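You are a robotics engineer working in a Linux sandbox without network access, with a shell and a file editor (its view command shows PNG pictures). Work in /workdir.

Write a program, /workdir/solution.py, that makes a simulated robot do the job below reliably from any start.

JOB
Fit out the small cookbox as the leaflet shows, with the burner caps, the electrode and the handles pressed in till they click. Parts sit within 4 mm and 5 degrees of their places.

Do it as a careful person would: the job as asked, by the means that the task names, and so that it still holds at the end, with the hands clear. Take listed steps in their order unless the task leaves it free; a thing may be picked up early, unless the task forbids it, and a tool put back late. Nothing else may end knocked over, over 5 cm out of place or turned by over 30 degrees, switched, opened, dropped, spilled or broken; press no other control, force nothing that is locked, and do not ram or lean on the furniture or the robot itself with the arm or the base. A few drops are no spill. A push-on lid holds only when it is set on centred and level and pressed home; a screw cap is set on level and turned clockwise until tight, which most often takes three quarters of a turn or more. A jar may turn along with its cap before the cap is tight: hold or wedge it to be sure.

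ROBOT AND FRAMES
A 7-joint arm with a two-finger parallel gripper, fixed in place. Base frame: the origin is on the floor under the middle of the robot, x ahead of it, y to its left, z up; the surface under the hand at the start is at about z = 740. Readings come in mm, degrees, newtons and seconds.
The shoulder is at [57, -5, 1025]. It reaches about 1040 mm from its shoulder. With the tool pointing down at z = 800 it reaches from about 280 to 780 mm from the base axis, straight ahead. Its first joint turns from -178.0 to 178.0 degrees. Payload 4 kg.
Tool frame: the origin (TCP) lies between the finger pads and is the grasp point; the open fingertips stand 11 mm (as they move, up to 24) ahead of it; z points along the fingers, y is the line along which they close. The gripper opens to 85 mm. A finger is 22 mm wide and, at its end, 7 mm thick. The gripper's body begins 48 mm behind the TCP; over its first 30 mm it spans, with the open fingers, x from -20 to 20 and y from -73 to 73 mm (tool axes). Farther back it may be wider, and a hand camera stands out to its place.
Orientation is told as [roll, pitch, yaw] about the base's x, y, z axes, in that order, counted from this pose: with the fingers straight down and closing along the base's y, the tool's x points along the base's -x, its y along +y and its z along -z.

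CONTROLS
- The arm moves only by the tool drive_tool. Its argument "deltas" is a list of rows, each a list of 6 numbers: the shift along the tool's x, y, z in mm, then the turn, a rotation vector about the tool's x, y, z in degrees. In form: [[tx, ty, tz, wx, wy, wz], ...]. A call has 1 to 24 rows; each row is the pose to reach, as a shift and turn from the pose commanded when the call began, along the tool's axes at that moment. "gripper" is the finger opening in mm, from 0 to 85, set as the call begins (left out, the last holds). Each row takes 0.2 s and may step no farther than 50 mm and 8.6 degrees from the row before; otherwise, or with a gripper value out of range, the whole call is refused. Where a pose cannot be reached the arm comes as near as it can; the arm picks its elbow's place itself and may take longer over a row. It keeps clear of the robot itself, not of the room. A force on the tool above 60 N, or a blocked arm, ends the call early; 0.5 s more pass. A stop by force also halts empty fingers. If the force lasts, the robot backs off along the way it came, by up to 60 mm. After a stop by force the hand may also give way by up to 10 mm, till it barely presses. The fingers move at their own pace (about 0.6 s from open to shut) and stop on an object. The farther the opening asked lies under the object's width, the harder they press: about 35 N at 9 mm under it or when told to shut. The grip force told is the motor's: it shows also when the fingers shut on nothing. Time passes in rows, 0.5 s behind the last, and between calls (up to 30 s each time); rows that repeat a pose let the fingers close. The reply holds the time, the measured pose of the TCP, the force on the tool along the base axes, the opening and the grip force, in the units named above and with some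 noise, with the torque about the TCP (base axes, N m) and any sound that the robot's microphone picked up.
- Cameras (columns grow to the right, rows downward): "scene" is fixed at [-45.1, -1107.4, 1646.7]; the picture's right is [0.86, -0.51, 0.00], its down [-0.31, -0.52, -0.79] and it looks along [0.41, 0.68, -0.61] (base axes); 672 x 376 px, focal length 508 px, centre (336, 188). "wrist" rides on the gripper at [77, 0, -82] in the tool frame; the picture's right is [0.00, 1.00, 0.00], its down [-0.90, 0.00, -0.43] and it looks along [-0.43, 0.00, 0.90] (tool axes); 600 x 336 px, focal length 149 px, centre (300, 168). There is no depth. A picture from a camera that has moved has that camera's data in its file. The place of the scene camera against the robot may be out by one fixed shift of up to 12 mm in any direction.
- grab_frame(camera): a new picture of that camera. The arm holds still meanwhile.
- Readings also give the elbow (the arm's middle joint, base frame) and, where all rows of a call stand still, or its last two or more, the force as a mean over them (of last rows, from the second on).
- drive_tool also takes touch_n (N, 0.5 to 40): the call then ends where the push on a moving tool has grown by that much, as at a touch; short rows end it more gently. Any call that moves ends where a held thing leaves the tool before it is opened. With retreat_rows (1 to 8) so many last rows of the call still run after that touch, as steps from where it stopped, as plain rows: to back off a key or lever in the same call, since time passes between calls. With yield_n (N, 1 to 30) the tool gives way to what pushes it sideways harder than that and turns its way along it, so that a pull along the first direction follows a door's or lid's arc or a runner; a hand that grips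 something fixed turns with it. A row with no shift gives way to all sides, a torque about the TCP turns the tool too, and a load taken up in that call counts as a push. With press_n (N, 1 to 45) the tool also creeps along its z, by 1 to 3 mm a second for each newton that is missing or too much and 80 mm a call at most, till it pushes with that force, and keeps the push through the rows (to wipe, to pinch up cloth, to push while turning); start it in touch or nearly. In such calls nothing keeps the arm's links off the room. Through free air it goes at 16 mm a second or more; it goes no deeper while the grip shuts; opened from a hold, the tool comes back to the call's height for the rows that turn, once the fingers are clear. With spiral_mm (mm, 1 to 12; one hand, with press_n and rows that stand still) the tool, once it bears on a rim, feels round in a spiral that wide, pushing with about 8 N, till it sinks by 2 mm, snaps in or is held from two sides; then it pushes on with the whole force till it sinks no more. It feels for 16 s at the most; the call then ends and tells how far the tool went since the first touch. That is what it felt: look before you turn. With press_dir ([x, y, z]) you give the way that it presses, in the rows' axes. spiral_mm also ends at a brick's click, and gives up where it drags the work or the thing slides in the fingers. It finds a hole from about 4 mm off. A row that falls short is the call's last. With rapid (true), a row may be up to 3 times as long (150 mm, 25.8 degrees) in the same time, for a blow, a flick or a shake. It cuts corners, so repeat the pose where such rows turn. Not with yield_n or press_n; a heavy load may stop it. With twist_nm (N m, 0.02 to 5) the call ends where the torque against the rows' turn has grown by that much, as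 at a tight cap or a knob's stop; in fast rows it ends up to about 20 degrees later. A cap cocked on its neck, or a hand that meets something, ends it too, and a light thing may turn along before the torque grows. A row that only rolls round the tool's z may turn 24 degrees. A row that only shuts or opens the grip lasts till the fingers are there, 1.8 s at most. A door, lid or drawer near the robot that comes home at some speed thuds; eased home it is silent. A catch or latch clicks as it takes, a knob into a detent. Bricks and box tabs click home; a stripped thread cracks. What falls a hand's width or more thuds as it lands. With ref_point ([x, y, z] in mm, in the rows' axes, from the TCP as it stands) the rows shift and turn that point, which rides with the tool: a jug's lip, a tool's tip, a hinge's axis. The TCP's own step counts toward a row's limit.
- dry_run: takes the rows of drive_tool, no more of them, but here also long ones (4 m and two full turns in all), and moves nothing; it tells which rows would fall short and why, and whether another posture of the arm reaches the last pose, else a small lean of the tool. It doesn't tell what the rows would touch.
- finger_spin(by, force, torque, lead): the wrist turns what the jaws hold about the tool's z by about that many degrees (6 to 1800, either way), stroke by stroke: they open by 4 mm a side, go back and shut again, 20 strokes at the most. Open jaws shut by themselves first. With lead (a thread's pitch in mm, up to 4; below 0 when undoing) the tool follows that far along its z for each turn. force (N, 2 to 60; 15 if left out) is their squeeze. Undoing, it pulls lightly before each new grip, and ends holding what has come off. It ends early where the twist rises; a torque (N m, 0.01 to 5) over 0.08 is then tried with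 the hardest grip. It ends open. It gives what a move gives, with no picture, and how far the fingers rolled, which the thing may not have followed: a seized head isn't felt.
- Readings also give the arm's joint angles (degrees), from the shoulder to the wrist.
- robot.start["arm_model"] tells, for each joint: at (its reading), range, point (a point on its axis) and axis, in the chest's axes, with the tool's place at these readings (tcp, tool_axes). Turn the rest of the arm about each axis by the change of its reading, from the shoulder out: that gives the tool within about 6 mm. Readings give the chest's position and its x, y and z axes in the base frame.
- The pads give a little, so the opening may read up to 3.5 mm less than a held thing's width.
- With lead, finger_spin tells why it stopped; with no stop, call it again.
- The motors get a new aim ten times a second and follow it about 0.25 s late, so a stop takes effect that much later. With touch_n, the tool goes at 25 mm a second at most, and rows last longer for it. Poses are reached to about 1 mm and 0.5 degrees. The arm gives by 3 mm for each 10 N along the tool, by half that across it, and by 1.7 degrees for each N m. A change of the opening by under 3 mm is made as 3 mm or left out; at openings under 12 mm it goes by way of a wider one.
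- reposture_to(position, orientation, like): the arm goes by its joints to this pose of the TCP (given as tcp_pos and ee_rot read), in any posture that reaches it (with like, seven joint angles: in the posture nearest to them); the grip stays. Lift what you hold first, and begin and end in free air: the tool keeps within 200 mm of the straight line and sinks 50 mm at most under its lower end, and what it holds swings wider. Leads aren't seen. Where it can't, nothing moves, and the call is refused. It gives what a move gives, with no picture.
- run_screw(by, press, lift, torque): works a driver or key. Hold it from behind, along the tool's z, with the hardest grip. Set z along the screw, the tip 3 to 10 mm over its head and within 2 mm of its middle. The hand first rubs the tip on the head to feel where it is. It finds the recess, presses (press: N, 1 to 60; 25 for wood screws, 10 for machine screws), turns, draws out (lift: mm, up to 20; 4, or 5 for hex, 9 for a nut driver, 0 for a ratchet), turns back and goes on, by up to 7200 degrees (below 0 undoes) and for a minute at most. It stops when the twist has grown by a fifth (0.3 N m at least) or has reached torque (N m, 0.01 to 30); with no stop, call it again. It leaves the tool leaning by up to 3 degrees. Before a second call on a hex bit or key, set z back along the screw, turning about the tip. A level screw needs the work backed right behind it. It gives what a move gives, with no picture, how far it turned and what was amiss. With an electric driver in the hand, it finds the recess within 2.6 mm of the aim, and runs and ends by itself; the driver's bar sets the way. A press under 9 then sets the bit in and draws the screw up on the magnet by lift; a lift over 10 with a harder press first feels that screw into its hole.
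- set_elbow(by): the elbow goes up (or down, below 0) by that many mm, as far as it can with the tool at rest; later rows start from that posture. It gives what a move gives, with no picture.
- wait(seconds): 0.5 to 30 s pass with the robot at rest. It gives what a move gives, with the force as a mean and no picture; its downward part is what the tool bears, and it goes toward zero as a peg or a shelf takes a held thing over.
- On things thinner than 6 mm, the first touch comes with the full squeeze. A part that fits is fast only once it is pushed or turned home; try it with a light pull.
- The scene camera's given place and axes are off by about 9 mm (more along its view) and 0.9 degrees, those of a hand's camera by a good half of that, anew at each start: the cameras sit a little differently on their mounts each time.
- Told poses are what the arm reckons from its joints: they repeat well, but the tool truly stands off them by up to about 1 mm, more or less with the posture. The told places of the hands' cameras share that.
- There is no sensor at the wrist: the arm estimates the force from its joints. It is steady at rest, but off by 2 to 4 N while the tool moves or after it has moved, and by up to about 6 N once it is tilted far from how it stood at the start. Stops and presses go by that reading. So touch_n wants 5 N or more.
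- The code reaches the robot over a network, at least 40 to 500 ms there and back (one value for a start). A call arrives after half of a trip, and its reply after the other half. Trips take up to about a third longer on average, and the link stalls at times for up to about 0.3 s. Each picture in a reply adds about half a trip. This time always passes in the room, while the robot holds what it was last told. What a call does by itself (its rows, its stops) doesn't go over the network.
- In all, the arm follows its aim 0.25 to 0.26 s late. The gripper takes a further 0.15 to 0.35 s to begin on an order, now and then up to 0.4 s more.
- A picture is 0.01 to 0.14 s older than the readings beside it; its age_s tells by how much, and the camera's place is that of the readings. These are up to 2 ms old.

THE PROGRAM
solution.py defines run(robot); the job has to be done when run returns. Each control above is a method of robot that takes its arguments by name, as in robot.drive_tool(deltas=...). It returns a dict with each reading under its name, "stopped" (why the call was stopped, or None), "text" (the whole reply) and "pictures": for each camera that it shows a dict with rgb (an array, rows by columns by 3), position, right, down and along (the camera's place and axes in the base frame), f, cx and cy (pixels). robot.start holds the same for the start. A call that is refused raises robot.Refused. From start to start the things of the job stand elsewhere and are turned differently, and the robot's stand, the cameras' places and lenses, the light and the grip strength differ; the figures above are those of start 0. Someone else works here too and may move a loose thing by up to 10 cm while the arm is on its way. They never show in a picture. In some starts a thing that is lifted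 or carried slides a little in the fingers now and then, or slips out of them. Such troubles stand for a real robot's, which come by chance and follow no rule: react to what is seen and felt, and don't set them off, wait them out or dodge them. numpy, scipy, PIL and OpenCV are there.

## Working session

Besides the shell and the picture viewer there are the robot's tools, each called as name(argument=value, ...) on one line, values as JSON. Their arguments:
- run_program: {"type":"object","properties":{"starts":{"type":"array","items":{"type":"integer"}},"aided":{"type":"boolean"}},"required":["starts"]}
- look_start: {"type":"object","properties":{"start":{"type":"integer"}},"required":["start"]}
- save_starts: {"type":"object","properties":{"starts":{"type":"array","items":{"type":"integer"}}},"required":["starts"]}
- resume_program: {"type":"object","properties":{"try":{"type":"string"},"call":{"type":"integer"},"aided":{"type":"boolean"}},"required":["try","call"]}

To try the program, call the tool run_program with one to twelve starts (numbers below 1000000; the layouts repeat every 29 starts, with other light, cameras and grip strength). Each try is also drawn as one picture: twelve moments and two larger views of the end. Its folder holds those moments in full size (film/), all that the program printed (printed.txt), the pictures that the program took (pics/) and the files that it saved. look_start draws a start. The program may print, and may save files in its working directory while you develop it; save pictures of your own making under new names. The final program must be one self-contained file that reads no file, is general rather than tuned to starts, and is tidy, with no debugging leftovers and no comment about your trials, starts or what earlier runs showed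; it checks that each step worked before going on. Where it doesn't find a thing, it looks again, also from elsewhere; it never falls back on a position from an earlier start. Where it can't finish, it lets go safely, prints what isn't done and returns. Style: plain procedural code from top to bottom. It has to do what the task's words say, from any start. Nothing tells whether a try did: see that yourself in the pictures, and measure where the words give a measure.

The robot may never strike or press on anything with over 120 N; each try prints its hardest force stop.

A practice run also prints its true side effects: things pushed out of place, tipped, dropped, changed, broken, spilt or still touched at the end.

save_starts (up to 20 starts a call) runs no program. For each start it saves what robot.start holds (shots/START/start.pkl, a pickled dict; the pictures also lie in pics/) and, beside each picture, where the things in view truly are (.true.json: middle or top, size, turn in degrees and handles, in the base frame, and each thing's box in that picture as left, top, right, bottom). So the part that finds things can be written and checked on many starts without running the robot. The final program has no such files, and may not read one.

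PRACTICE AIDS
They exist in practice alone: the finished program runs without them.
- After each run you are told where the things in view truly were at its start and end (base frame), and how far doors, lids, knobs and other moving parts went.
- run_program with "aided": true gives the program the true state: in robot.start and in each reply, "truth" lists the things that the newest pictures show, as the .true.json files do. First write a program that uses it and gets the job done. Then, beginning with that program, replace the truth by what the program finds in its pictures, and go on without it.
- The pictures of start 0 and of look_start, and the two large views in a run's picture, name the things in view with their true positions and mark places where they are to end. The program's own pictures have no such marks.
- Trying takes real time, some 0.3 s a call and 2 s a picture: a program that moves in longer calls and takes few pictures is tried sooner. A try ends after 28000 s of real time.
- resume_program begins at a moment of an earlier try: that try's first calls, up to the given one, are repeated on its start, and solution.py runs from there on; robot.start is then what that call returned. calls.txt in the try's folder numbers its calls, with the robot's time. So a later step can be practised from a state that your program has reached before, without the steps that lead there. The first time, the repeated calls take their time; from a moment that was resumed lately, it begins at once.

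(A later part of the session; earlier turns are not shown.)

run_program(starts=[134,135,136,137,138,139,140,141,142,143,144,145])

```text
start 134: the program ran to its end; ended at 791 s after 479 calls; force stops 0; side effects: none; picture: runs/047_start134/film.png
truly, at the start (base frame, mm): short burner middle [578.0, 14.0, 759.0], turned 135.0 degrees; small grate middle [170.0, -477.0, 745.0], turned 130.0 degrees; short burner middle [616.0, -24.0, 759.0], turned 135.0 degrees; small grate middle [343.0, -647.0, 745.0], turned 129.0 degrees; short heat tent middle [662.0, -110.0, 752.0], turned 132.0 degrees; short heat tent middle [751.0, -124.0, 752.0], turned -47.0 degrees; short heat tent middle [874.0, -224.0, 752.0], turned 4.0 degrees; crossover tube middle [753.0, -325.0, 747.0], turned 36.0 degrees; burner cap middle [498.0, -81.0, 749.0], turned 49.0 degrees; burner cap middle [313.0, -335.0, 749.0], turned -41.0 degrees; carry handle middle [399.0, -161.0, 763.0], turned -45.0 degrees; carry handle middle [287.0, -273.0, 763.0], turned -45.0 degrees; spark electrode middle [536.0, 38.0, 760.0], turned 90.0 degrees; small cookbox middle [502.0, -373.0, 786.0], turned -135.0 degrees; cookbox leaflet middle [689.0, -593.0, 873.0], turned -131.0 degrees
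truly, at the end (base frame, mm): short burner middle [449.0, -422.0, 778.0], turned -135.0 degrees; small grate middle [455.0, -421.0, 827.0], turned -135.0 degrees; short burner middle [551.0, -320.0, 778.0], turned -135.0 degrees; small grate middle [550.0, -326.0, 827.0], turned -135.0 degrees; short heat tent middle [451.0, -424.0, 806.0], turned 45.0 degrees; short heat tent middle [502.0, -373.0, 806.0], turned -135.0 degrees; short heat tent middle [553.0, -322.0, 806.0], turned 45.0 degrees; crossover tube middle [517.0, -386.0, 778.0], turned 45.0 degrees; carry handle middle [612.0, -263.0, 823.0], turned -136.0 degrees; carry handle middle [393.0, -483.0, 823.0], turned 45.0 degrees; small cookbox middle [502.0, -373.0, 786.0], turned -135.0 degrees
The cookbox is fitted out.

start 135: the program ran to its end; ended at 975 s after 529 calls; force stops 0; side effects: none; picture: runs/047_start135/film.png
truly, at the start (base frame, mm): short burner middle [22.0, 472.0, 759.0], turned -135.0 degrees; small grate middle [560.0, 16.0, 745.0], turned 21.0 degrees; short burner middle [60.0, 510.0, 759.0], turned -135.0 degrees; small grate middle [773.0, 264.0, 745.0], turned 153.0 degrees; short heat tent middle [132.0, 555.0, 752.0], turned 36.0 degrees; short heat tent middle [166.0, 640.0, 752.0], turned 41.0 degrees; short heat tent middle [296.0, 725.0, 752.0], turned -96.0 degrees; crossover tube middle [109.0, 400.0, 747.0], turned -126.0 degrees; burner cap middle [370.0, 224.0, 749.0], turned -43.0 degrees; carry handle middle [196.0, 293.0, 763.0], turned 45.0 degrees; carry handle middle [245.0, 172.0, 750.0], turned -132.0 degrees; spark electrode middle [317.0, 277.0, 760.0], turned -140.0 degrees; small cookbox middle [409.0, 396.0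, 786.0], turned -45.0 degrees; cookbox leaflet middle [611.0, 577.0, 873.0], turned -40.0 degrees
truly, at the end (base frame, mm): small grate middle [457.0, 349.0, 827.0], turned 135.0 degrees; small grate middle [362.0, 444.0, 827.0], turned 135.0 degrees; short heat tent middle [409.0, 397.0, 806.0], turned -45.0 degrees; short heat tent middle [460.0, 345.0, 806.0], turned -45.0 degrees; short heat tent middle [358.0, 448.0, 806.0], turned -45.0 degrees; crossover tube middle [423.0, 410.0, 778.0], turned -45.0 degrees; carry handle middle [518.0, 286.0, 823.0], turned -45.0 degrees; carry handle middle [299.0, 506.0, 823.0], turned 135.0 degrees; small cookbox middle [409.0, 396.0, 786.0], turned -45.0 degrees
The cookbox is fitted out.

start 136: the program ran to its end; ended at 930 s after 504 calls; force stops 0; side effects: none; picture: runs/047_start136/film.png
truly, at the start (base frame, mm): short burner middle [399.0, 319.0, 759.0], turned 180.0 degrees; small grate middle [457.0, -309.0, 745.0], turned 172.0 degrees; short burner middle [453.0, 319.0, 759.0], turned 180.0 degrees; small grate middle [683.0, -338.0, 745.0], turned -83.0 degrees; short heat tent middle [521.0, 329.0, 752.0], turned 2.0 degrees; short heat tent middle [631.0, 331.0, 752.0], turned -20.0 degrees; short heat tent middle [822.0, 389.0, 752.0], turned -164.0 degrees; crossover tube middle [486.0, 71.0, 747.0], turned -89.0 degrees; burner cap middle [467.0, 194.0, 749.0], turned 55.0 degrees; burner cap middle [775.0, -189.0, 749.0], turned 23.0 degrees; carry handle middle [445.0, -153.0, 760.0], turned 78.0 degrees; carry handle middle [473.0, -48.0, 757.0], turned 167.0 degrees; spark electrode middle [429.0, 207.0, 760.0], turned -165.0 degrees; small cookbox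 middle [619.0, -9.0, 786.0], turned -90.0 degrees
truly, at the end (base frame, mm): short burner middle [617.0, 63.0, 778.0], turned -90.0 degrees; small grate middle [619.0, 58.0, 827.0], turned -90.0 degrees; small grate middle [619.0, -77.0, 827.0], turned -90.0 degrees; short heat tent middle [619.0, 63.0, 806.0], turned -90.0 degrees; short heat tent middle [619.0, -9.0, 806.0], turned -90.0 degrees; short heat tent middle [619.0, -82.0, 806.0], turned 90.0 degrees; crossover tube middle [639.0, -9.0, 778.0], turned 90.0 degrees; carry handle middle [619.0, -164.0, 823.0], turned 90.0 degrees; carry handle middle [619.0, 146.0, 823.0], turned -90.0 degrees; small cookbox middle [619.0, -9.0, 786.0], turned -90.0 degrees
The cookbox is fitted out.

start 137: the program ran to its end; ended at 779 s after 492 calls; force stops 0; side effects: none; picture: runs/047_start137/film.png
truly, at the start (base frame, mm): short burner middle [449.0, 319.0, 759.0], turned 180.0 degrees; small grate middle [502.0, -387.0, 745.0], turned 179.0 degrees; short burner middle [503.0, 319.0, 759.0], turned 180.0 degrees; small grate middle [716.0, -328.0, 745.0], turned 17.0 degrees; short heat tent middle [586.0, 338.0, 752.0], turned 1.0 degrees; short heat tent middle [667.0, 334.0, 752.0], turned 1.0 degrees; short heat tent middle [806.0, 242.0, 752.0], turned -96.0 degrees; crossover tube middle [516.0, -114.0, 747.0], turned -89.0 degrees; burner cap middle [514.0, 25.0, 749.0], turned 10.0 degrees; burner cap middle [418.0, -240.0, 749.0], turned 9.0 degrees; carry handle middle [446.0, 69.0, 763.0], turned 0.0 degrees; carry handle middle [446.0, -90.0, 763.0], turned 0.0 degrees; spark electrode middle [475.0, 176.0, 760.0], turned 175.0 degrees
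truly, at the end (base frame, mm): small grate middle [670.0, 58.0, 827.0], turned -90.0 degrees; small grate middle [670.0, -76.0, 827.0], turned 90.0 degrees; short heat tent middle [669.0, 63.0, 806.0], turned -90.0 degrees; short heat tent middle [670.0, -10.0, 806.0], turned -90.0 degrees; short heat tent middle [669.0, -82.0, 806.0], turned -90.0 degrees; crossover tube middle [689.0, -8.0, 778.0], turned -90.0 degrees; carry handle middle [669.0, -164.0, 823.0], turned -90.0 degrees; carry handle middle [669.0, 146.0, 823.0], turned 90.0 degrees; small cookbox middle [669.0, -9.0, 786.0], turned -90.0 degrees
The cookbox is fitted out.

start 138: the program ran to its end; ended at 980 s after 531 calls; force stops 0; side effects: none; picture: runs/047_start138/film.png
truly, at the start (base frame, mm): short burner middle [349.0, 369.0, 759.0], turned 180.0 degrees; small grate middle [440.0, -285.0, 745.0], turned -178.0 degrees; short burner middle [403.0, 369.0, 759.0], turned 180.0 degrees; small grate middle [646.0, -305.0, 745.0], turned -28.0 degrees; short heat tent middle [577.0, 375.0, 752.0], turned -28.0 degrees; short heat tent middle [403.0, 171.0, 752.0], turned 180.0 degrees; short heat tent middle [771.0, 405.0, 752.0], turned -7.0 degrees; burner cap middle [402.0, 30.0, 749.0], turned -48.0 degrees; burner cap middle [433.0, -144.0, 749.0], turned -28.0 degrees; carry handle middle [346.0, 119.0, 763.0], turned 0.0 degrees; carry handle middle [346.0, -40.0, 763.0], turned 0.0 degrees; spark electrode middle [403.0, -53.0, 760.0], turned 76.0 degrees
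truly, at the end (base frame, mm): small grate middle [570.0, -26.0, 827.0], turned -90.0 degrees; short burner middle [567.0, 113.0, 778.0], turned -90.0 degrees; small grate middle [569.0, 108.0, 827.0], turned -90.0 degrees; short heat tent middle [569.0, -31.0, 806.0], turned -90.0 degrees; short heat tent middle [569.0, 41.0, 806.0], turned 90.0 degrees; short heat tent middle [568.0, 113.0, 806.0], turned -90.0 degrees; crossover tube middle [589.0, 40.0, 778.0], turned -90.0 degrees; carry handle middle [569.0, 196.0, 823.0], turned -90.0 degrees; carry handle middle [569.0, -114.0, 823.0], turned 90.0 degrees; small cookbox middle [569.0, 41.0, 786.0], turned -90.0 degrees
The cookbox is fitted out.

start 139: the program ran to its end; ended at 907 s after 529 calls; force stops 0; side effects: none; picture: runs/047_start139/film.png
truly, at the start (base frame, mm): short burner middle [349.0, 369.0, 759.0], turned 180.0 degrees; small grate middle [395.0, -360.0, 745.0], turned 10.0 degrees; short burner middle [403.0, 369.0, 759.0], turned 180.0 degrees; small grate middle [582.0, -326.0, 745.0], turned -170.0 degrees; short heat tent middle [462.0, 364.0, 752.0], turned 2.0 degrees; short heat tent middle [559.0, 372.0, 752.0], turned 7.0 degrees; short heat tent middle [707.0, 392.0, 752.0], turned 38.0 degrees; crossover tube middle [418.0, 95.0, 747.0], turned -92.0 degrees; burner cap middle [400.0, 208.0, 749.0], turned -41.0 degrees; burner cap middle [452.0, -187.0, 749.0], turned -120.0 degrees; carry handle middle [416.0, -29.0, 757.0], turned 163.0 degrees; carry handle middle [345.0, -163.0, 750.0], turned 56.0 degrees; spark electrode middle [306.0, 290.0, 760.0], turned -135.0 degrees
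truly, at the end (base frame, mm): small grate middle [570.0, -27.0, 827.0], turned 90.0 degrees; small grate middle [569.0, 108.0, 827.0], turned -90.0 degrees; short heat tent middle [570.0, 41.0, 806.0], turned -90.0 degrees; short heat tent middle [570.0, -31.0, 806.0], turned -90.0 degrees; short heat tent middle [570.0, 113.0, 806.0], turned 90.0 degrees; crossover tube middle [589.0, 41.0, 778.0], turned -90.0 degrees; carry handle middle [569.0, -114.0, 823.0], turned -90.0 degrees; carry handle middle [569.0, 196.0, 823.0], turned -90.0 degrees; small cookbox middle [569.0, 41.0, 786.0], turned -90.0 degrees
The cookbox is fitted out.

start 140: the program ran to its end; ended at 1042 s after 577 calls; force stops 0; side effects: cb tent0 on the floor; picture: runs/047_start140/film.png
truly, at the start (base frame, mm): short burner middle [163.0, 401.0, 759.0], turned -135.0 degrees; small grate middle [689.0, -86.0, 745.0], turned 42.0 degrees; short burner middle [201.0, 440.0, 759.0], turned -135.0 degrees; small grate middle [814.0, 153.0, 745.0], turned 32.0 degrees; short heat tent middle [278.0, 472.0, 752.0], turned -149.0 degrees; short heat tent middle [335.0, 536.0, 752.0], turned 43.0 degrees; short heat tent middle [394.0, 672.0, 752.0], turned -140.0 degrees; crossover tube middle [358.0, 299.0, 747.0], turned -43.0 degrees; burner cap middle [235.0, 321.0, 749.0], turned -122.0 degrees; burner cap middle [579.0, 17.0, 749.0], turned -23.0 degrees; carry handle middle [450.0, 188.0, 757.0], turned 20.0 degrees; carry handle middle [450.0, 110.0, 763.0], turned 45.0 degrees; spark electrode middle [277.0, 342.0, 760.0], turned 11.0 degrees
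truly, at the end (base frame, mm): short burner middle [498.0, 375.0, 778.0], turned -45.0 degrees; small grate middle [689.0, -86.0, 745.0], turned 42.0 degrees; short burner middle [599.0, 272.0, 778.0], turned -45.0 degrees; small grate middle [814.0, 153.0, 745.0], turned 32.0 degrees; short heat tent middle [551.0, 326.0, 806.0], turned -45.0 degrees; short heat tent middle [602.0, 275.0, 806.0], turned 135.0 degrees; crossover tube middle [565.0, 340.0, 778.0], turned -45.0 degrees; burner cap middle [548.0, 425.0, 788.0], turned 40.0 degrees; carry handle middle [441.0, 190.0, 750.0], turned 81.0 degrees; carry handle middle [450.0, 110.0, 763.0], turned 45.0 degrees; small cookbox middle [550.0, 325.0, 786.0], turned -45.0 degrees
The burner slipped out of the fingers.
The cap slipped out of the fingers.
The tent slipped out of the fingers.
Not fitted: 1 x tent, 2 x grate, 2 x handle

start 141: the program ran to its end; ended at 935 s after 557 calls; force stops 0; side effects: none; picture: runs/047_start141/film.png
truly, at the start (base frame, mm): short burner middle [385.0, 549.0, 751.0], turned 25.0 degrees; small grate middle [451.0, -225.0, 745.0], turned 1.0 degrees; short burner middle [353.0, 332.0, 750.0], turned 176.0 degrees; small grate middle [668.0, -231.0, 745.0], turned 180.0 degrees; short heat tent middle [542.0, 441.0, 752.0], turned 2.0 degrees; short heat tent middle [622.0, 441.0, 752.0], turned 0.0 degrees; short heat tent middle [764.0, 383.0, 752.0], turned -86.0 degrees; crossover tube middle [468.0, 161.0, 747.0], turned 73.0 degrees; burner cap middle [454.0, 310.0, 749.0], turned -101.0 degrees; burner cap middle [406.0, 280.0, 749.0], turned -6.0 degrees; carry handle middle [396.0, 169.0, 763.0], turned 0.0 degrees; carry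 handle middle [396.0, 10.0, 763.0], turned 0.0 degrees; spark electrode middle [433.0, 432.0, 764.0], turned -49.0 degrees
truly, at the end (base frame, mm): small grate middle [619.0, 159.0, 827.0], turned 90.0 degrees; small grate middle [619.0, 24.0, 827.0], turned -90.0 degrees; short heat tent middle [619.0, 19.0, 806.0], turned -90.0 degrees; short heat tent middle [619.0, 92.0, 806.0], turned -90.0 degrees; short heat tent middle [619.0, 163.0, 806.0], turned -90.0 degrees; crossover tube middle [638.0, 90.0, 778.0], turned 90.0 degrees; carry handle middle [619.0, -64.0, 823.0], turned -90.0 degrees; carry handle middle [619.0, 246.0, 823.0], turned -90.0 degrees; small cookbox middle [619.0, 91.0, 786.0], turned -90.0 degrees
The cookbox is fitted out.

start 142: the program ran to its end; ended at 977 s after 592 calls; force stops 0; side effects: none; picture: runs/047_start142/film.png
truly, at the start (base frame, mm): short burner middle [408.0, 346.0, 750.0], turned -6.0 degrees; small grate middle [495.0, -439.0, 745.0], turned -173.0 degrees; short burner middle [503.0, 269.0, 759.0], turned 180.0 degrees; small grate middle [756.0, -421.0, 745.0], turned 36.0 degrees; short heat tent middle [570.0, 272.0, 752.0], turned -3.0 degrees; short heat tent middle [733.0, 256.0, 752.0], turned -1.0 degrees; short heat tent middle [867.0, 339.0, 752.0], turned -9.0 degrees; crossover tube middle [506.0, 69.0, 747.0], turned -60.0 degrees; burner cap middle [642.0, -272.0, 749.0], turned 60.0 degrees; burner cap middle [498.0, -28.0, 749.0], turned 16.0 degrees; carry handle middle [446.0, 19.0, 763.0], turned 0.0 degrees; carry handle middle [494.0, -233.0, 759.0], turned -134.0 degrees; spark electrode middle [492.0, 159.0, 760.0], turned -8.0 degrees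; small cookbox middle [669.0, -59.0, 786.0], turned -90.0 degrees
truly, at the end (base frame, mm): short burner middle [666.0, 13.0, 778.0], turned -90.0 degrees; small grate middle [669.0, 8.0, 827.0], turned -90.0 degrees; small grate middle [670.0, -126.0, 827.0], turned 90.0 degrees; short heat tent middle [669.0, 14.0, 806.0], turned -90.0 degrees; short heat tent middle [669.0, -58.0, 806.0], turned -90.0 degrees; short heat tent middle [669.0, -130.0, 806.0], turned -90.0 degrees; crossover tube middle [690.0, -58.0, 778.0], turned -90.0 degrees; carry handle middle [669.0, -214.0, 823.0], turned -90.0 degrees; carry handle middle [669.0, 96.0, 823.0], turned -89.0 degrees; small cookbox middle [669.0, -59.0, 786.0], turned -90.0 degrees
The burner slipped out of the fingers.
The tent slipped out of the fingers.
The cookbox is fitted out.

start 143: the program ran to its end; ended at 799 s after 470 calls; force stops 0; side effects: none; picture: runs/047_start143/film.png
truly, at the start (base frame, mm): short burner middle [267.0, 542.0, 750.0], turned 180.0 degrees; small grate middle [348.0, -174.0, 745.0], turned -2.0 degrees; short burner middle [353.0, 469.0, 759.0], turned 180.0 degrees; small grate middle [604.0, -226.0, 745.0], turned 94.0 degrees; short heat tent middle [419.0, 474.0, 752.0], turned -9.0 degrees; short heat tent middle [520.0, 515.0, 752.0], turned -10.0 degrees; short heat tent middle [637.0, 505.0, 752.0], turned 7.0 degrees; crossover tube middle [372.0, 203.0, 747.0], turned 78.0 degrees; burner cap middle [341.0, 103.0, 749.0], turned -137.0 degrees; burner cap middle [378.0, 26.0, 749.0], turned 123.0 degrees; carry handle middle [296.0, 219.0, 763.0], turned 0.0 degrees; carry handle middle [312.0, -30.0, 757.0], turned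 97.0 degrees; spark electrode middle [366.0, 327.0, 760.0], turned -112.0 degrees; small cookbox middle [519.0, 141.0, 786.0], turned -90.0 degrees; cookbox leaflet middle [751.0, 105.0, 873.0], turned -91.0 degrees
truly, at the end (base frame, mm): small grate middle [519.0, 208.0, 827.0], turned 90.0 degrees; short burner middle [516.0, 213.0, 778.0], turned -90.0 degrees; small grate middle [519.0, 74.0, 827.0], turned 90.0 degrees; short heat tent middle [520.0, 141.0, 806.0], turned -90.0 degrees; short heat tent middle [519.0, 69.0, 806.0], turned -90.0 degrees; short heat tent middle [519.0, 212.0, 806.0], turned 90.0 degrees; crossover tube middle [540.0, 141.0, 778.0], turned 90.0 degrees; carry handle middle [519.0, -14.0, 823.0], turned -90.0 degrees; carry handle middle [519.0, 296.0, 823.0], turned 90.0 degrees; small cookbox middle [519.0, 141.0, 786.0], turned -90.0 degrees; cookbox leaflet middle [751.0, 105.0, 873.0], turned -91.0 degrees
The cookbox is fitted out.

start 144: the program ran to its end; ended at 771 s after 474 calls; force stops 0; side effects: none; picture: runs/047_start144/film.png
truly, at the start (base frame, mm): short burner middle [349.0, 319.0, 759.0], turned 180.0 degrees; small grate middle [431.0, -427.0, 745.0], turned 2.0 degrees; short burner middle [403.0, 319.0, 759.0], turned 180.0 degrees; small grate middle [680.0, -343.0, 745.0], turned 92.0 degrees; short heat tent middle [474.0, 299.0, 752.0], turned -2.0 degrees; short heat tent middle [548.0, 291.0, 752.0], turned 0.0 degrees; short heat tent middle [777.0, 245.0, 752.0], turned -75.0 degrees; crossover tube middle [297.0, 29.0, 747.0], turned 93.0 degrees; burner cap middle [421.0, 155.0, 749.0], turned 54.0 degrees; burner cap middle [484.0, -218.0, 749.0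], turned -41.0 degrees; carry handle middle [346.0, 69.0, 763.0], turned 0.0 degrees; carry handle middle [407.0, 21.0, 757.0], turned 11.0 degrees; spark electrode middle [600.0, 350.0, 760.0], turned 4.0 degrees; small cookbox middle [569.0, -9.0, 786.0], turned -90.0 degrees; cookbox leaflet middle [829.0, -38.0, 873.0], turned -86.0 degrees
truly, at the end (base frame, mm): short burner middle [567.0, -81.0, 778.0], turned -90.0 degrees; small grate middle [569.0, 58.0, 827.0], turned 90.0 degrees; short burner middle [566.0, 63.0, 778.0], turned -90.0 degrees; small grate middle [569.0, -76.0, 827.0], turned 90.0 degrees; short heat tent middle [569.0, -8.0, 806.0], turned -90.0 degrees; short heat tent middle [569.0, 63.0, 806.0], turned -90.0 degrees; short heat tent middle [569.0, -81.0, 806.0], turned -90.0 degrees; crossover tube middle [589.0, -9.0, 778.0], turned -90.0 degrees; carry handle middle [569.0, -164.0, 823.0], turned -90.0 degrees; carry handle middle [569.0, 146.0, 823.0], turned -90.0 degrees; small cookbox middle [569.0, -9.0, 786.0], turned -90.0 degrees
The cookbox is fitted out.

start 145: the program ran to its end; ended at 809 s after 471 calls; force stops 0; side effects: none; picture: runs/047_start145/film.png
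truly, at the start (base frame, mm): short burner middle [389.0, 365.0, 754.0], turned -166.0 degrees; small grate middle [436.0, -461.0, 745.0], turned -22.0 degrees; short burner middle [453.0, 269.0, 759.0], turned 180.0 degrees; small grate middle [678.0, -434.0, 745.0], turned -8.0 degrees; short heat tent middle [528.0, 258.0, 752.0], turned -166.0 degrees; short heat tent middle [649.0, 278.0, 752.0], turned 12.0 degrees; short heat tent middle [797.0, 265.0, 752.0], turned 23.0 degrees; crossover tube middle [453.0, -10.0, 747.0], turned -69.0 degrees; burner cap middle [437.0, 119.0, 749.0], turned 82.0 degrees; burner cap middle [410.0, 169.0, 749.0], turned 131.0 degrees; carry handle middle [396.0, 19.0, 763.0], turned 0.0 degrees; carry handle middle [457.0, -274.0, 757.0], turned -69.0 degrees; spark electrode middle [476.0, 72.0, 760.0], turned -43.0 degrees; small cookbox middle [619.0, -59.0, 786.0], turned -90.0 degrees; cookbox leaflet middle [912.0, -124.0, 873.0], turned -97.0 degrees
truly, at the end (base frame, mm): short burner middle [617.0, -131.0, 778.0], turned -90.0 degrees; small grate middle [619.0, 8.0, 827.0], turned 90.0 degrees; short burner middle [617.0, 13.0, 778.0], turned -90.0 degrees; small grate middle [620.0, -127.0, 827.0], turned 90.0 degrees; short heat tent middle [619.0, -60.0, 806.0], turned 90.0 degrees; short heat tent middle [619.0, 13.0, 806.0], turned -90.0 degrees; short heat tent middle [620.0, -131.0, 806.0], turned 90.0 degrees; crossover tube middle [639.0, -59.0, 778.0], turned 90.0 degrees; carry handle middle [619.0, -214.0, 823.0], turned -90.0 degrees; carry handle middle [619.0, 96.0, 823.0], turned -90.0 degrees; small cookbox middle [619.0, -59.0, 786.0], turned -90.0 degrees
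The cookbox is fitted out.
```

View /workdir/runs/047_start140/film.png

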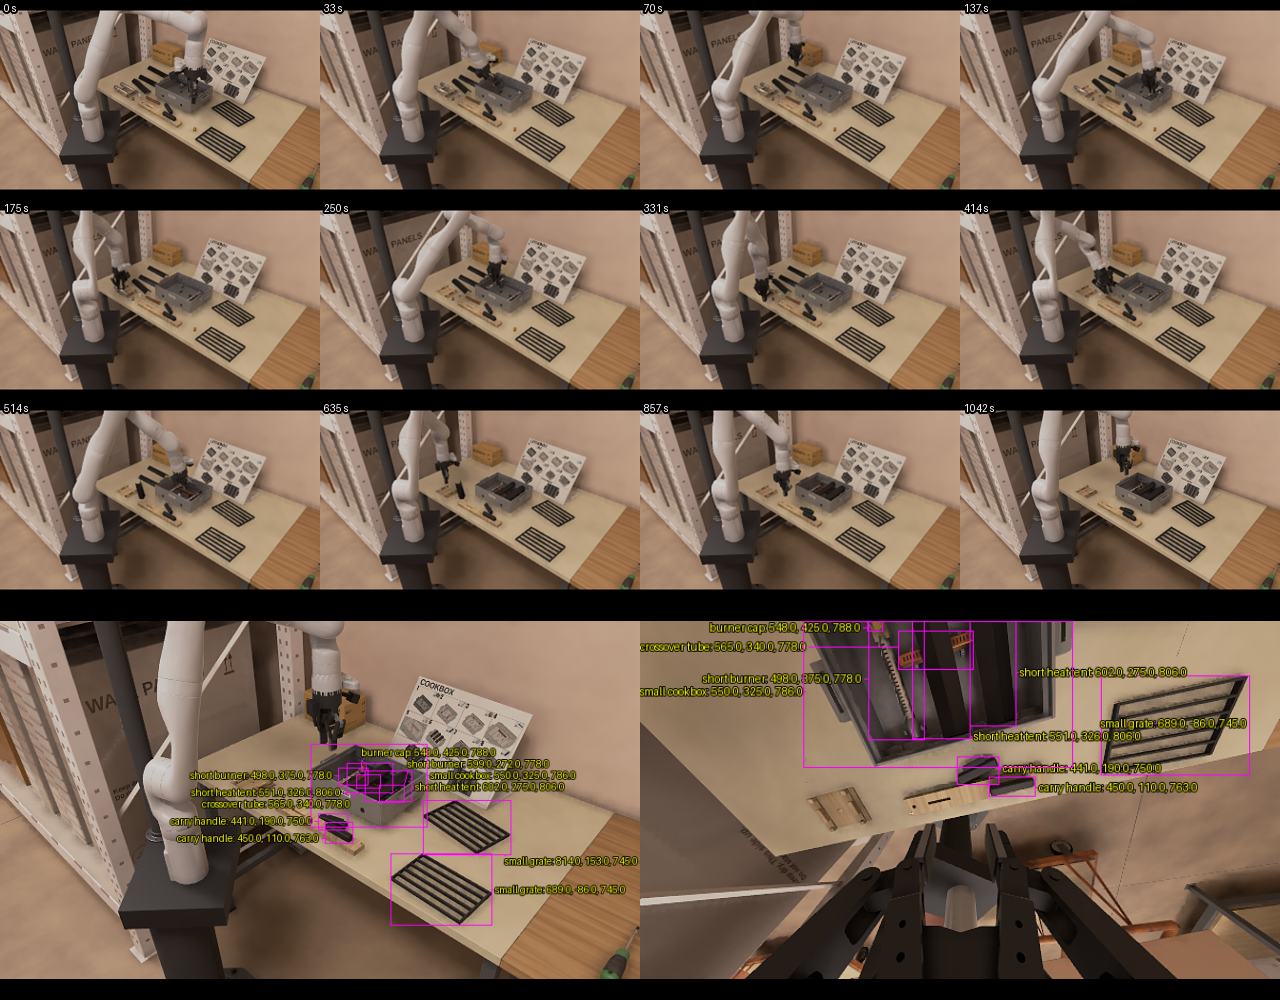

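```bash
cd /workdir; cat runs/047_start140/printed.txt; ls runs/047_start140 runs/047_start140/film; ls runs/047_start140/pics | wc -l; cat trk.py; tail -5 runs/047_start140/calls.txt | cut -c1-200
```

```text
The burner slipped out of the fingers.
The cap slipped out of the fingers.
The tent slipped out of the fingers.
Not fitted: 1 x tent, 2 x grate, 2 x handle
runs/047_start140:
calls.txt
film
film.png
pics
printed.txt
solution.py

runs/047_start140/film:
00_0s.png
01_33s.png
02_70s.png
03_137s.png
04_175s.png
05_250s.png
06_331s.png
07_414s.png
08_514s.png
09_635s.png
10_857s.png
11_1042s.png
458
import sys,glob,json,numpy as np
run=sys.argv[1]; t0,t1=float(sys.argv[2]),float(sys.argv[3])
C=[l.split() for l in open(f'runs/{run}/calls.txt')]
G=[(int(c[0]),float(c[1])) for c in C if c[3]=='grab_frame']
last=0; out=[]
for k,(f,(n,t)) in enumerate(zip(sorted(glob.glob(f'runs/{run}/pics/*_wrist.json'),key=lambda f:int(f.split('/')[-1].split('_')[0]))[1:],G)):
    j=json.load(open(f))
    if t0<=t<=t1:
        R=np.c_[j['right'],j['down'],j['along']]@np.array([[0,1,0],[-.9,0,-.43],[-.43,0,.9]])
        p=np.array(j['position'])-R@[77,0,-82]
        out.append('p%d c%d %.0fs %d,%d,%d L%.0f y%.0f'%(k+1,n,t,*p,np.degrees(np.arccos(min(1,-R[2,2]/np.linalg.norm(R[:,2])))),np.degrees(np.arctan2(R[1,0],R[0,0]))))
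print(' | '.join(out))
573 1034.7 s drive_tool
574 1034.8 s grab_frame
575 1036.1 s drive_tool
576 1036.2 s grab_frame
577 1042.1 s drive_tool
```

```bash
cd /workdir && python trk.py 047_start140 430 960; cat u1.py
```

```text
p86 c240 438s 541,197,905 L22 y45 | p87 c242 440s 588,243,939 L8 y44 | p88 c244 442s 468,364,939 L8 y45 | p89 c246 444s 421,317,906 L22 y45 | p90 c248 449s 232,271,820 L0 y57 | p91 c250 451s 314,281,841 L25 y57 | p92 c252 453s 206,350,841 L25 y57 | p93 c255 458s 277,342,805 L0 y68 | p94 c258 462s 277,341,777 L0 y68 | p95 c262 468s 520,296,812 L0 y45 | p96 c273 482s 541,197,906 L22 y45 | p97 c275 484s 588,244,939 L8 y45 | p98 c277 486s 468,364,940 L8 y45 | p99 c279 488s 421,317,906 L22 y45 | p100 c281 492s 197,442,841 L0 y20 | p101 c283 494s 270,499,840 L25 y17 | p102 c285 496s 201,489,858 L25 y65 | p103 c288 501s 277,471,780 L0 y121 | p104 c291 505s 277,471,762 L0 y121 | p105 c297 514s 541,196,906 L22 y45 | p106 c299 516s 588,243,940 L8 y45 | p107 c301 518s 468,364,940 L8 y45 | p108 c303 520s 421,317,906 L22 y45 | p109 c305 538s 283,426,843 L0 y53 | p110 c307 540s 333,343,843 L0 y8 | p111 c309 542s 355,395,871 L25 y53 | p112 c311 547s 295,461,841 L0 y63 | p113 c313 550s 341,418,809 L20 y153 | p114 c315 552s 422,577,840 L0 y153 | p115 c318 558s 345,525,781 L0 y133 | p116 c321 562s 345,525,762 L0 y132 | p117 c325 569s 539,315,863 L0 y45 | p118 c333 581s 541,196,906 L22 y45 | p119 c335 582s 588,244,939 L8 y45 | p120 c337 584s 467,364,940 L8 y45 | p121 c339 586s 421,317,906 L22 y45 | p122 c341 591s 343,573,805 L20 y64 | p123 c343 593s 298,652,841 L0 y64 | p124 c345 595s 435,584,841 L0 y64 | p125 c348 600s 406,656,783 L20 y130 | p126 c351 604s 407,656,764 L20 y130 | p127 c355 611s 586,260,866 L20 y45 | p128 c363 623s 541,197,906 L22 y45 | p129 c365 625s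 588,243,940 L8 y45 | p130 c367 626s 468,364,939 L8 y45 | p131 c369 628s 422,317,906 L22 y45 | p132 c371 633s 279,435,843 L25 y63 | p133 c373 635s 192,396,841 L0 y18 | p134 c375 637s 314,335,840 L0 y63 | p135 c378 656s 296,431,807 L16 y103 | p136 c381 661s 292,430,770 L16 y103 | p137 c385 666s 316,550,802 L56 y97 | p138 c397 687s 280,517,838 L0 y67 | p139 c399 690s 264,448,839 L0 y22 | p140 c401 692s 185,492,815 L19 y66 | p141 c403 708s 280,133,840 L0 y49 | p142 c405 710s 164,234,840 L0 y49 | p143 c407 711s 270,240,843 L25 y49 | p144 c410 724s 541,197,905 L22 y45 | p145 c412 726s 588,243,940 L8 y45 | p146 c414 728s 466,364,939 L8 y45 | p147 c416 730s 421,317,906 L22 y45 | p148 c418 745s 327,179,903 L0 y34 | p149 c420 748s 487,31,903 L0 y4 | p150 c422 750s 691,-132,895 L7 y-12 | p151 c424 753s 812,100,860 L28 y8 | p152 c426 755s 671,165,899 L5 y15 | p153 c428 759s 400,447,902 L0 y53 | p154 c430 761s 287,674,876 L19 y71 | p155 c432 764s 121,506,904 L0 y83 | p156 c434 766s 176,396,903 L0 y74 | p157 c436 768s 250,253,903 L0 y53 | p158 c438 776s 541,197,905 L22 y45 | p159 c440 778s 587,244,940 L8 y45 | p160 c442 780s 467,365,940 L8 y45 | p161 c444 782s 422,318,906 L22 y45 | p162 c446 802s 318,167,903 L0 y33 | p163 c448 805s 542,62,904 L0 y7 | p164 c450 807s 689,-91,897 L5 y-8 | p165 c452 810s 841,92,859 L28 y7 | p166 c454 813s 705,195,887 L13 y17 | p167 c456 816s 421,481,903 L0 y53 | p168 c458 818s 281,596,897 L5 y70 | p169 c460 821s 38,484,903 L0 y92 | p170 c462 823s 176,384,903 L0 y73 | p171 c464 824s 279,297,904 L0 y54 | p172 c466 831s 542,197,906 L22 y45 | p173 c468 832s 588,244,939 L8 y45 | p174 c470 834s 467,364,940 L8 y45 | p175 c472 836s 421,318,905 L22 y45 | p176 c474 857s 324,150,903 L0 y30 | p177 c476 860s 565,5,902 L0 y0 | p178 c478 862s 676,-44,902 L2 y-4 | p179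 c480 864s 768,72,876 L20 y6 | p180 c482 866s 704,165,890 L11 y14 | p181 c484 869s 376,550,897 L5 y60 | p182 c486 871s 332,624,885 L14 y66 | p183 c488 874s 118,469,903 L0 y83 | p184 c490 875s 139,367,903 L0 y78 | p185 c492 878s 261,320,903 L0 y58 | p186 c494 884s 542,197,906 L22 y45 | p187 c496 887s 589,245,940 L8 y45 | p188 c498 889s 468,365,940 L8 y45 | p189 c500 891s 421,317,906 L22 y45 | p190 c502 909s 375,152,903 L0 y25 | p191 c504 912s 543,83,904 L0 y10 | p192 c506 914s 667,-73,901 L1 y-7 | p193 c508 916s 847,72,859 L28 y5 | p194 c510 919s 696,178,891 L10 y16 | p195 c512 922s 406,512,900 L2 y56 | p196 c514 924s 259,635,889 L11 y72 | p197 c516 928s 27,496,904 L0 y94 | p198 c518 930s 125,348,903 L0 y80 | p199 c520 932s 272,335,903 L0 y57 | p200 c522 938s 542,197,906 L22 y45 | p201 c524 940s 588,244,939 L8 y45 | p202 c526 942s 468,364,940 L8 y45 | p203 c528 944s 421,317,905 L22 y45
from off import *
restore('025_start121',70)
ims=[]
for n in map(int,sys.argv[2:]):
    v=fview(sys.argv[1],n); a=np.uint8(255*(v.raw/255)**0.7)[:,100:500].copy(); cv2.putText(a,str(n),(5,20),0,.6,(0,255,0),2); ims.append(a[:260])
mont(ims,4,'v/a.png')
```

```bash
cd /workdir && cat src/h_act.py
```

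```text
# ---------------------------------------------------------------- handling parts

def home_in(goal):
    """Corrects the small error that a move leaves."""
    for _ in range(3):
        move(goal)
        miss = between(goal, S.aim)
        if norm(miss[:3]) < 0.35 and norm(miss[3:]) < 0.2:
            break


def feel(poses, beyond=0):
    """Runs gently through the poses, and on down by some mm, till the hand touches something. True if it did."""
    goal = poses[-1]
    poses = poses + (line(goal, shift(z=-beyond) @ goal, 1.5) if beyond else [])
    if drive(poses, touch_n=6) or dropped():
        return False
    if S.tool[2, 3] - goal[2, 3] < 3:
        return True
    return not drive([pose for pose in poses if pose[2, 3] < S.tool[2, 3]], touch_n=7)


def let_go(width):
    """Opens the fingers, notes where the part was left, and draws the hand up into free air."""
    part, S.held = S.held, None
    gap = opening(S.tool, width)[1]
    set_gap(gap)
    part.pose = S.last_pose = S.tool @ S.in_hand
    S.things.append(part)
    map_heights()
    poses = way_out(S.aim, moving_skin(gap))
    drive(poses[3::4] + poses[-1:])


def reach_for(plan, plays):
    """Brings the open hand over a part and checks that it still lies there. Gives the way down, or None."""
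    part = plan.part
    map_heights(part)
    gap = opening(plan.tool, plan.width, plays)[1]
    map_heights()
    poses = way_out(plan.tool, moving_skin(gap))[::-1]
    if not travel(within_reach(poses[0]), gap):
        return None
    home_in(within_reach(poses[0]))
    seen, others = make_thing(part.kind, part.pose), neighbours(part)
    views = [photo()]
    seen.score = fit(seen, views, (0.6, 0.6, 0.01, 0.01, 0.01, 0.6), (2, 1.5), others) / KINDS[part.kind].sure
    least = min(part.score, 1.6) * (0.22 if part.kind == "electrode" else 0.45)
    if seen.score < least and view_worth(part, views[0]) > 0.2:
        return None
    return [shift(*seen.pose[:3, 3] - part.pose[:3, 3]) @ pose for pose in poses]


def draw_inland():
    """Brings the held part away from the table's edge as low as there is room, before it is lifted higher."""
    skin, place = moving_skin(S.gap), S.in_hand[:3, 3]
    start = inland(S.aim, place)
    for rise in range(0, 70, 8) if start < 75 else ():
        up = shift(z=rise) @ S.aim
        ends = np.array([shift(*way) @ up for way in ring(0, 0, 105 - start, 0)])
        ends = [end for end in ends[arm_cost(ends) < 3]
                if inland(end, place) > 70 + start / 3 and clearance(line(up, end, 8), skin).min() >= 10]
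        if ends:
            drive([up, max(ends, key=lambda end: inland(end, place))])
            return


def pick(plan):
    """Takes a part up as planned. True if it is in the hand."""
    poses = reach_for(plan, (6, 3))
    if poses is None:
        return False
    gap, goal = S.gap, poses[-1]
    if feel(poses):
        move(shift(z=1.5) @ S.aim)
    short = S.tool[2, 3] - goal[2, 3]
    if short < (8 if plan.part.kind == "electrode" and plan.part.pose[2, 2] > 0.9 else 4):
        set_gap(max(0, plan.width - 14))
        if abs(S.gap - plan.width) < 3.5:
            S.held, S.held_gap, S.in_hand = plan.part, S.gap, shift(*-short * goal[2, :3] * [1, 0, 1]) @ inv(plan.grip)
            S.things = without(S.things, [plan.part])
            look_in_hand(False)
            map_heights()
            if drive([within_reach(shift(z=rise) @ S.aim) for rise in (3, 10, 22)]):
                draw_inland()
            return not dropped()
        set_gap(gap)
    drive([pose for pose in poses[::-1] if pose[2, 3] > S.tool[2, 3]][::2])
    return False


def slide(plan):
    """Slides a part over the table as planned."""
    pinched = plan.part.kind in PINCHED
    poses = reach_for(plan, (4,) if pinched else (0,))
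    if poses is None:
        return False
    gap, goal = S.gap, poses[-1]
    touched = feel(poses, 0 if pinched else 8)
    arrived = abs(S.tool[2, 3] - goal[2, 3]) < 6
    if arrived:
        if touched:
            move(shift(z=-1) @ S.aim)
        if pinched:
            set_gap(0)
        arrived = move(shift(*plan.goal[:3, 3] - plan.part.pose[:3, 3]) @ S.aim, 5, touch_n=18)
        plan.part.pose = shift(*S.tool[:2, 3] - goal[:2, 3]) @ plan.part.pose
        set_gap(gap)
    map_heights()
    drive([within_reach(pose) for pose in way_out(S.aim, moving_skin(gap))[3::2]])
    return arrived


def look_in_hand(carried=True):
    """Measures how the part sits in the fingers, where it may have slid or swung if carried. Gives the picture."""
    views, part = [photo()], S.held
    part.pose = S.tool @ S.in_hand
    moved, axes = make_thing(part.kind, part.pose), turn(*-lean_and_yaw(S.tool @ DOWN)[0]) @ S.tool
    spread = (0.4, 0.1, 1.5, 0.1, 1, 0.1) if carried else (1, 0.1, 0.3, 0.1, 0.4, 0.1)
    part.score = fit(part, views, spread, axes=axes)
    if carried:
        scan(moved, views, around(moved.pose, axes, z=(25 if on_end(part) else 10, 1), pitch=(18, 1.5)))
        moved.score = fit(moved, views, (1, 0.1, 1.5, 0.1, 2, 0.1), axes=axes)
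        if moved.score > 1.15 * part.score:
            part.pose, part.score = moved.pose, moved.score
    S.in_hand = inv(S.tool) @ part.pose
    return views


def carry(goal):
    """Carries the held part to just over a goal, and gives the tool's way down to it, or None."""
    poses = way_out(goal @ inv(S.in_hand), moving_skin(S.gap), slant=False)[::-1]
    if not travel(within_reach(poses[0])):
        return None
    home_in(within_reach(poses[0]))
    return poses


def tip_upright(pose):
    """Draws the held tent from its side past its balance with loose fingers, then draws them out from under it."""
    part, S.held, way = S.held, None, tipping_way("tent", pose)[:2]
    move(shift(z=-4) @ S.aim)
    for gap, reach, rise in (10, 14, -2), (15, 14, -2), (20, 50, 0):
        set_gap(gap)
        move(shift(*reach * way, rise) @ S.aim, 4, touch_n=14)
    part.pose = shift(*pose[:2, 3] + 38 * way, S.frame[2, 3]) @ turn(z=lean_and_yaw(pose)[1]) @ KINDS["tent"].rests[0]
    S.things.append(part)


def lay(goal, width):
    """Puts the held part down on the table. True if it got there."""
    part, poses = S.held, carry(goal)
    if poses:
        look_in_hand()
        poses = carry(goal)
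    if not poses:
        return False
    feel(poses, 5)
    if S.tool[2, 3] - poses[-1][2, 3] > (25 if on_end(part) else 9):
        move(within_reach(shift(z=20) @ S.aim), 10)
        return False
    if tipping_way(part.kind, goal).any():
        tip_upright(goal)
    else:
        let_go(width)
    part.pose, part.score = shift(z=-footing(part)) @ part.pose, 2
    return True


def press(**options):
    """Presses straight down, then eases off. True if something clicked."""
    drive([S.aim] * 10, press_n=30, press_dir=(-S.aim[2, :3]).tolist(), **options)
    for _ in range(5):
        S.aim, S.doubt, push = S.tool, 4 * POSE_NOISE, S.reply["ft_force"][2]
        if push < 7:
            break
        move(shift(z=0.38 * push) @ S.aim)
    return "snap" in S.heard


def press_handle(part):
    """Presses a handle home with the shut fingers. True if it clicked."""
    tools = np.array([part.pose @ shift(z=17) @ turn(z=yaw) @ turn(y=pitch) @ DOWN @ shift(z=-fingertip(0))
                      for yaw, pitch in product(range(0, 360, 90), (0, 10, -10))])
    tool = tools[(arm_cost(tools) + 60 * (1 + tools[:, 2, 2])).argmin()]
    if not travel(shift(z=14) @ tool, 0):
        return False
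    feel(line(S.aim, tool, 2.5), 6)
    clicked = press()
    move(shift(z=25) @ S.aim)
    return clicked


def seat(plan):
    """Puts the held part in its seat, trying a little to each side where it meets an edge. True if it sits there."""
    part, place, offset, height = plan.part, inv(S.box.pose) @ plan.goal, (0, 0), 0
    sidesteps = [(0, 1), (0, -1), (0, 2), (0, -2)] if part.kind == "tent" else [(-1, 0), (1, 0), (0, 1), (0, -1)]
    for attempt, guess in enumerate(1.3 * np.array([(0, 0), *sidesteps])):
        if not carry(S.box.pose @ place) or not check_box(look_in_hand()):
            return False
        # A long part tips away from a wall that it met.
        tipped = (inv(S.box.pose) @ part.pose)[0, 2] * part.shape.radius
        offset = (offset[0] + 2 * np.sign(tipped), 0) if abs(tipped) > max(3, 86 - height) else guess
        goal = S.box.pose @ shift(*offset, CLICKING.get(part.kind, 0)) @ place
        poses = carry(goal)
        if poses is None:
            return False
        S.heard = ""
        feel(poses, 0 if part.kind == "handle" else 5)
        if dropped():
            return False
        height, short = (S.tool @ S.in_hand)[2, 3] - [S.box.pose[2, 3], goal[2, 3]]
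        done = short < (3 if attempt < 2 else 4.4)
        if part.kind in ("cap", "electrode"):
            done = press() if done else attempt > 0 and short < 12 and (press(spiral_mm=3) or press())
        if done:
            let_go(plan.width)
            return confirm(part, place)
        move(shift(z=15) @ S.aim, 8)
    return False


def confirm(part, place):
    """Makes sure of a part that was left in a seat, by its click or else by pictures. True if it sits there."""
    if part.kind in ("cap", "electrode") or (part.kind == "handle" and (press_handle(part) or press_handle(part))):
        part.seat, part.pose, part.score = place, S.box.pose @ place, 1
    views = look_into_box()
    if part.seat is None:
        S.things = without(S.things, [part])
        seen = [refit(make_thing(part.kind, S.box.pose @ place), views, 1, 1), polished(part.kind, part.pose, views)]
        seen = seen[int(realign(seen[1], views, 3).score > 1.12 * seen[0].score)]
        part.pose, part.score = seen.pose, seen.score
        note_if_seated(part)
        S.things.append(part)
    if part.seat is not None:
        S.box_views = views
    elif part.score < 1:
        S.things = without(S.things, [part])
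        search(part.kind)
    return part.seat is not None


def put_aside():
    """Lays down what the hand holds, as it is held, on a free spot of the table."""
    part = S.held
    part.pose = S.tool @ S.in_hand
    map_heights()
    level = turn(*rotvec(part.pose))
    rest = shift(z=-apply(level, part.shape.corners)[:, 2].min()) @ level
    for spot in free_spots(part):
        poses = np.array([pose for pose, _ in resting_poses(part, spot, rest)]).reshape(-1, 4, 4)
        costs = hand_costs(shift(z=4) @ poses @ inv(S.in_hand), [S.held_gap] * len(poses), 0, True)
        if dropped():
            return
        if np.isfinite(costs).any() and lay(poses[costs.argmin()], S.held_gap):
            return
    feel([within_reach(pose) for pose in line(S.aim, shift(z=S.frame[2, 3] - S.aim[2, 3]) @ S.aim, 4)])
    let_go(S.held_gap)


def carry_out(plan):
    """Makes a move, and ends with an empty hand. A part that slips out on the way is looked for at once."""
    origin = plan.part.pose
    S.failed.append(plan.tool)
    if plan.purpose == "slide":
        slide(plan)
    elif pick(plan):
        placed = seat(plan) if plan.purpose == "seat" else lay(plan.goal, plan.width)
        if not placed and S.held and not dropped():
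            S.failed.append(plan.goal @ plan.grip)
            put_aside()
            if not S.held:
                look_into_box()
    if S.held:
        print(f"The {plan.part.kind} slipped out of the fingers.")
        let_go(S.held_gap)
        if norm(S.last_pose[:2, 3] - origin[:2, 3]) < 45:
            S.last_pose = origin
        S.things, S.mistaken = without(S.things, [plan.part]), []
        search(plan.part.kind)


def fit_all(kind):
    """Seats all parts of a kind, looking at each closely before every move. True if that worked."""
    checked, searches, S.last_pose = [], 0, S.box.pose
    for _ in range(24 + 12 * KINDS[kind].count):
        plan = next_move(kind)
        if plan is None:
            searches += 1
            checked = [thing for part in loose(kind) for thing in inspect(part)]
            if not loose(kind) and open_seats(kind):
                search(kind)
        elif without([plan.part], checked):
            checked += inspect(plan.part)
        else:
            checked = []
            carry_out(plan)
        if not open_seats(kind) or searches > 5:
            break
    return not open_seats(kind)


def run(robot):
    S.robot, S.heard, S.held, S.random = robot, "", None, np.random.default_rng(0)
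    S.shoulder = np.add(robot.start["chest position"], [60, 0, 0])
    read(robot.start)
    S.camera, S.mount = inv(S.tool) @ make_view(robot.start["pictures"]["wrist"]).told, np.eye(4)
    S.frame, S.tall = shift(480, 0, 740), np.zeros(PLAN.shape[:2])
    S.things, S.failed, S.mistaken = [], [], []
    views = find_box(0) or find_box(1) or find_box(2)
    if not views:
        print("Nothing is done: the cookbox was not found.")
        return
    S.frame, S.box_seen, S.good_fit = S.box.pose, S.box.pose, S.box.score
    S.box_views = look_into_box()
    views += survey()
    S.blank = views[-1]
    map_table(views)
    update_things(views)
    for kind in LEAFLET:
        if not fit_all(kind):
            break
    map_heights()
    travel(viewpoint(apply(S.frame, [-120, 0, 0]), 340), 40)
    left = [f"{len(open_seats(kind))} x {kind}" for kind in LEAFLET if open_seats(kind)]
    print("Not fitted: " + ", ".join(left) if left else "The cookbox is fitted out.")
```

```bash
cd /workdir && python u1.py 047_start140 133 135 136 137 138 139 140 141 && sed -n 378,398p runs/047_start140/calls.txt
```

```text
378 656.1 s grab_frame
379 659.2 s drive_tool
380 660.6 s drive_tool
381 660.7 s grab_frame
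382 662.0 s drive_tool
383 665.4 s drive_tool
384 666.2 s drive_tool
385 666.4 s grab_frame
386 667.3 s drive_tool
387 668.1 s drive_tool
388 671.0 s drive_tool
389 671.9 s drive_tool
390 674.2 s drive_tool
391 675.6 s drive_tool
392 677.0 s drive_tool
393 679.0 s drive_tool
394 680.7 s drive_tool
395 683.9 s drive_tool
396 687.2 s drive_tool
397 687.4 s grab_frame
398 689.6 s drive_tool
```

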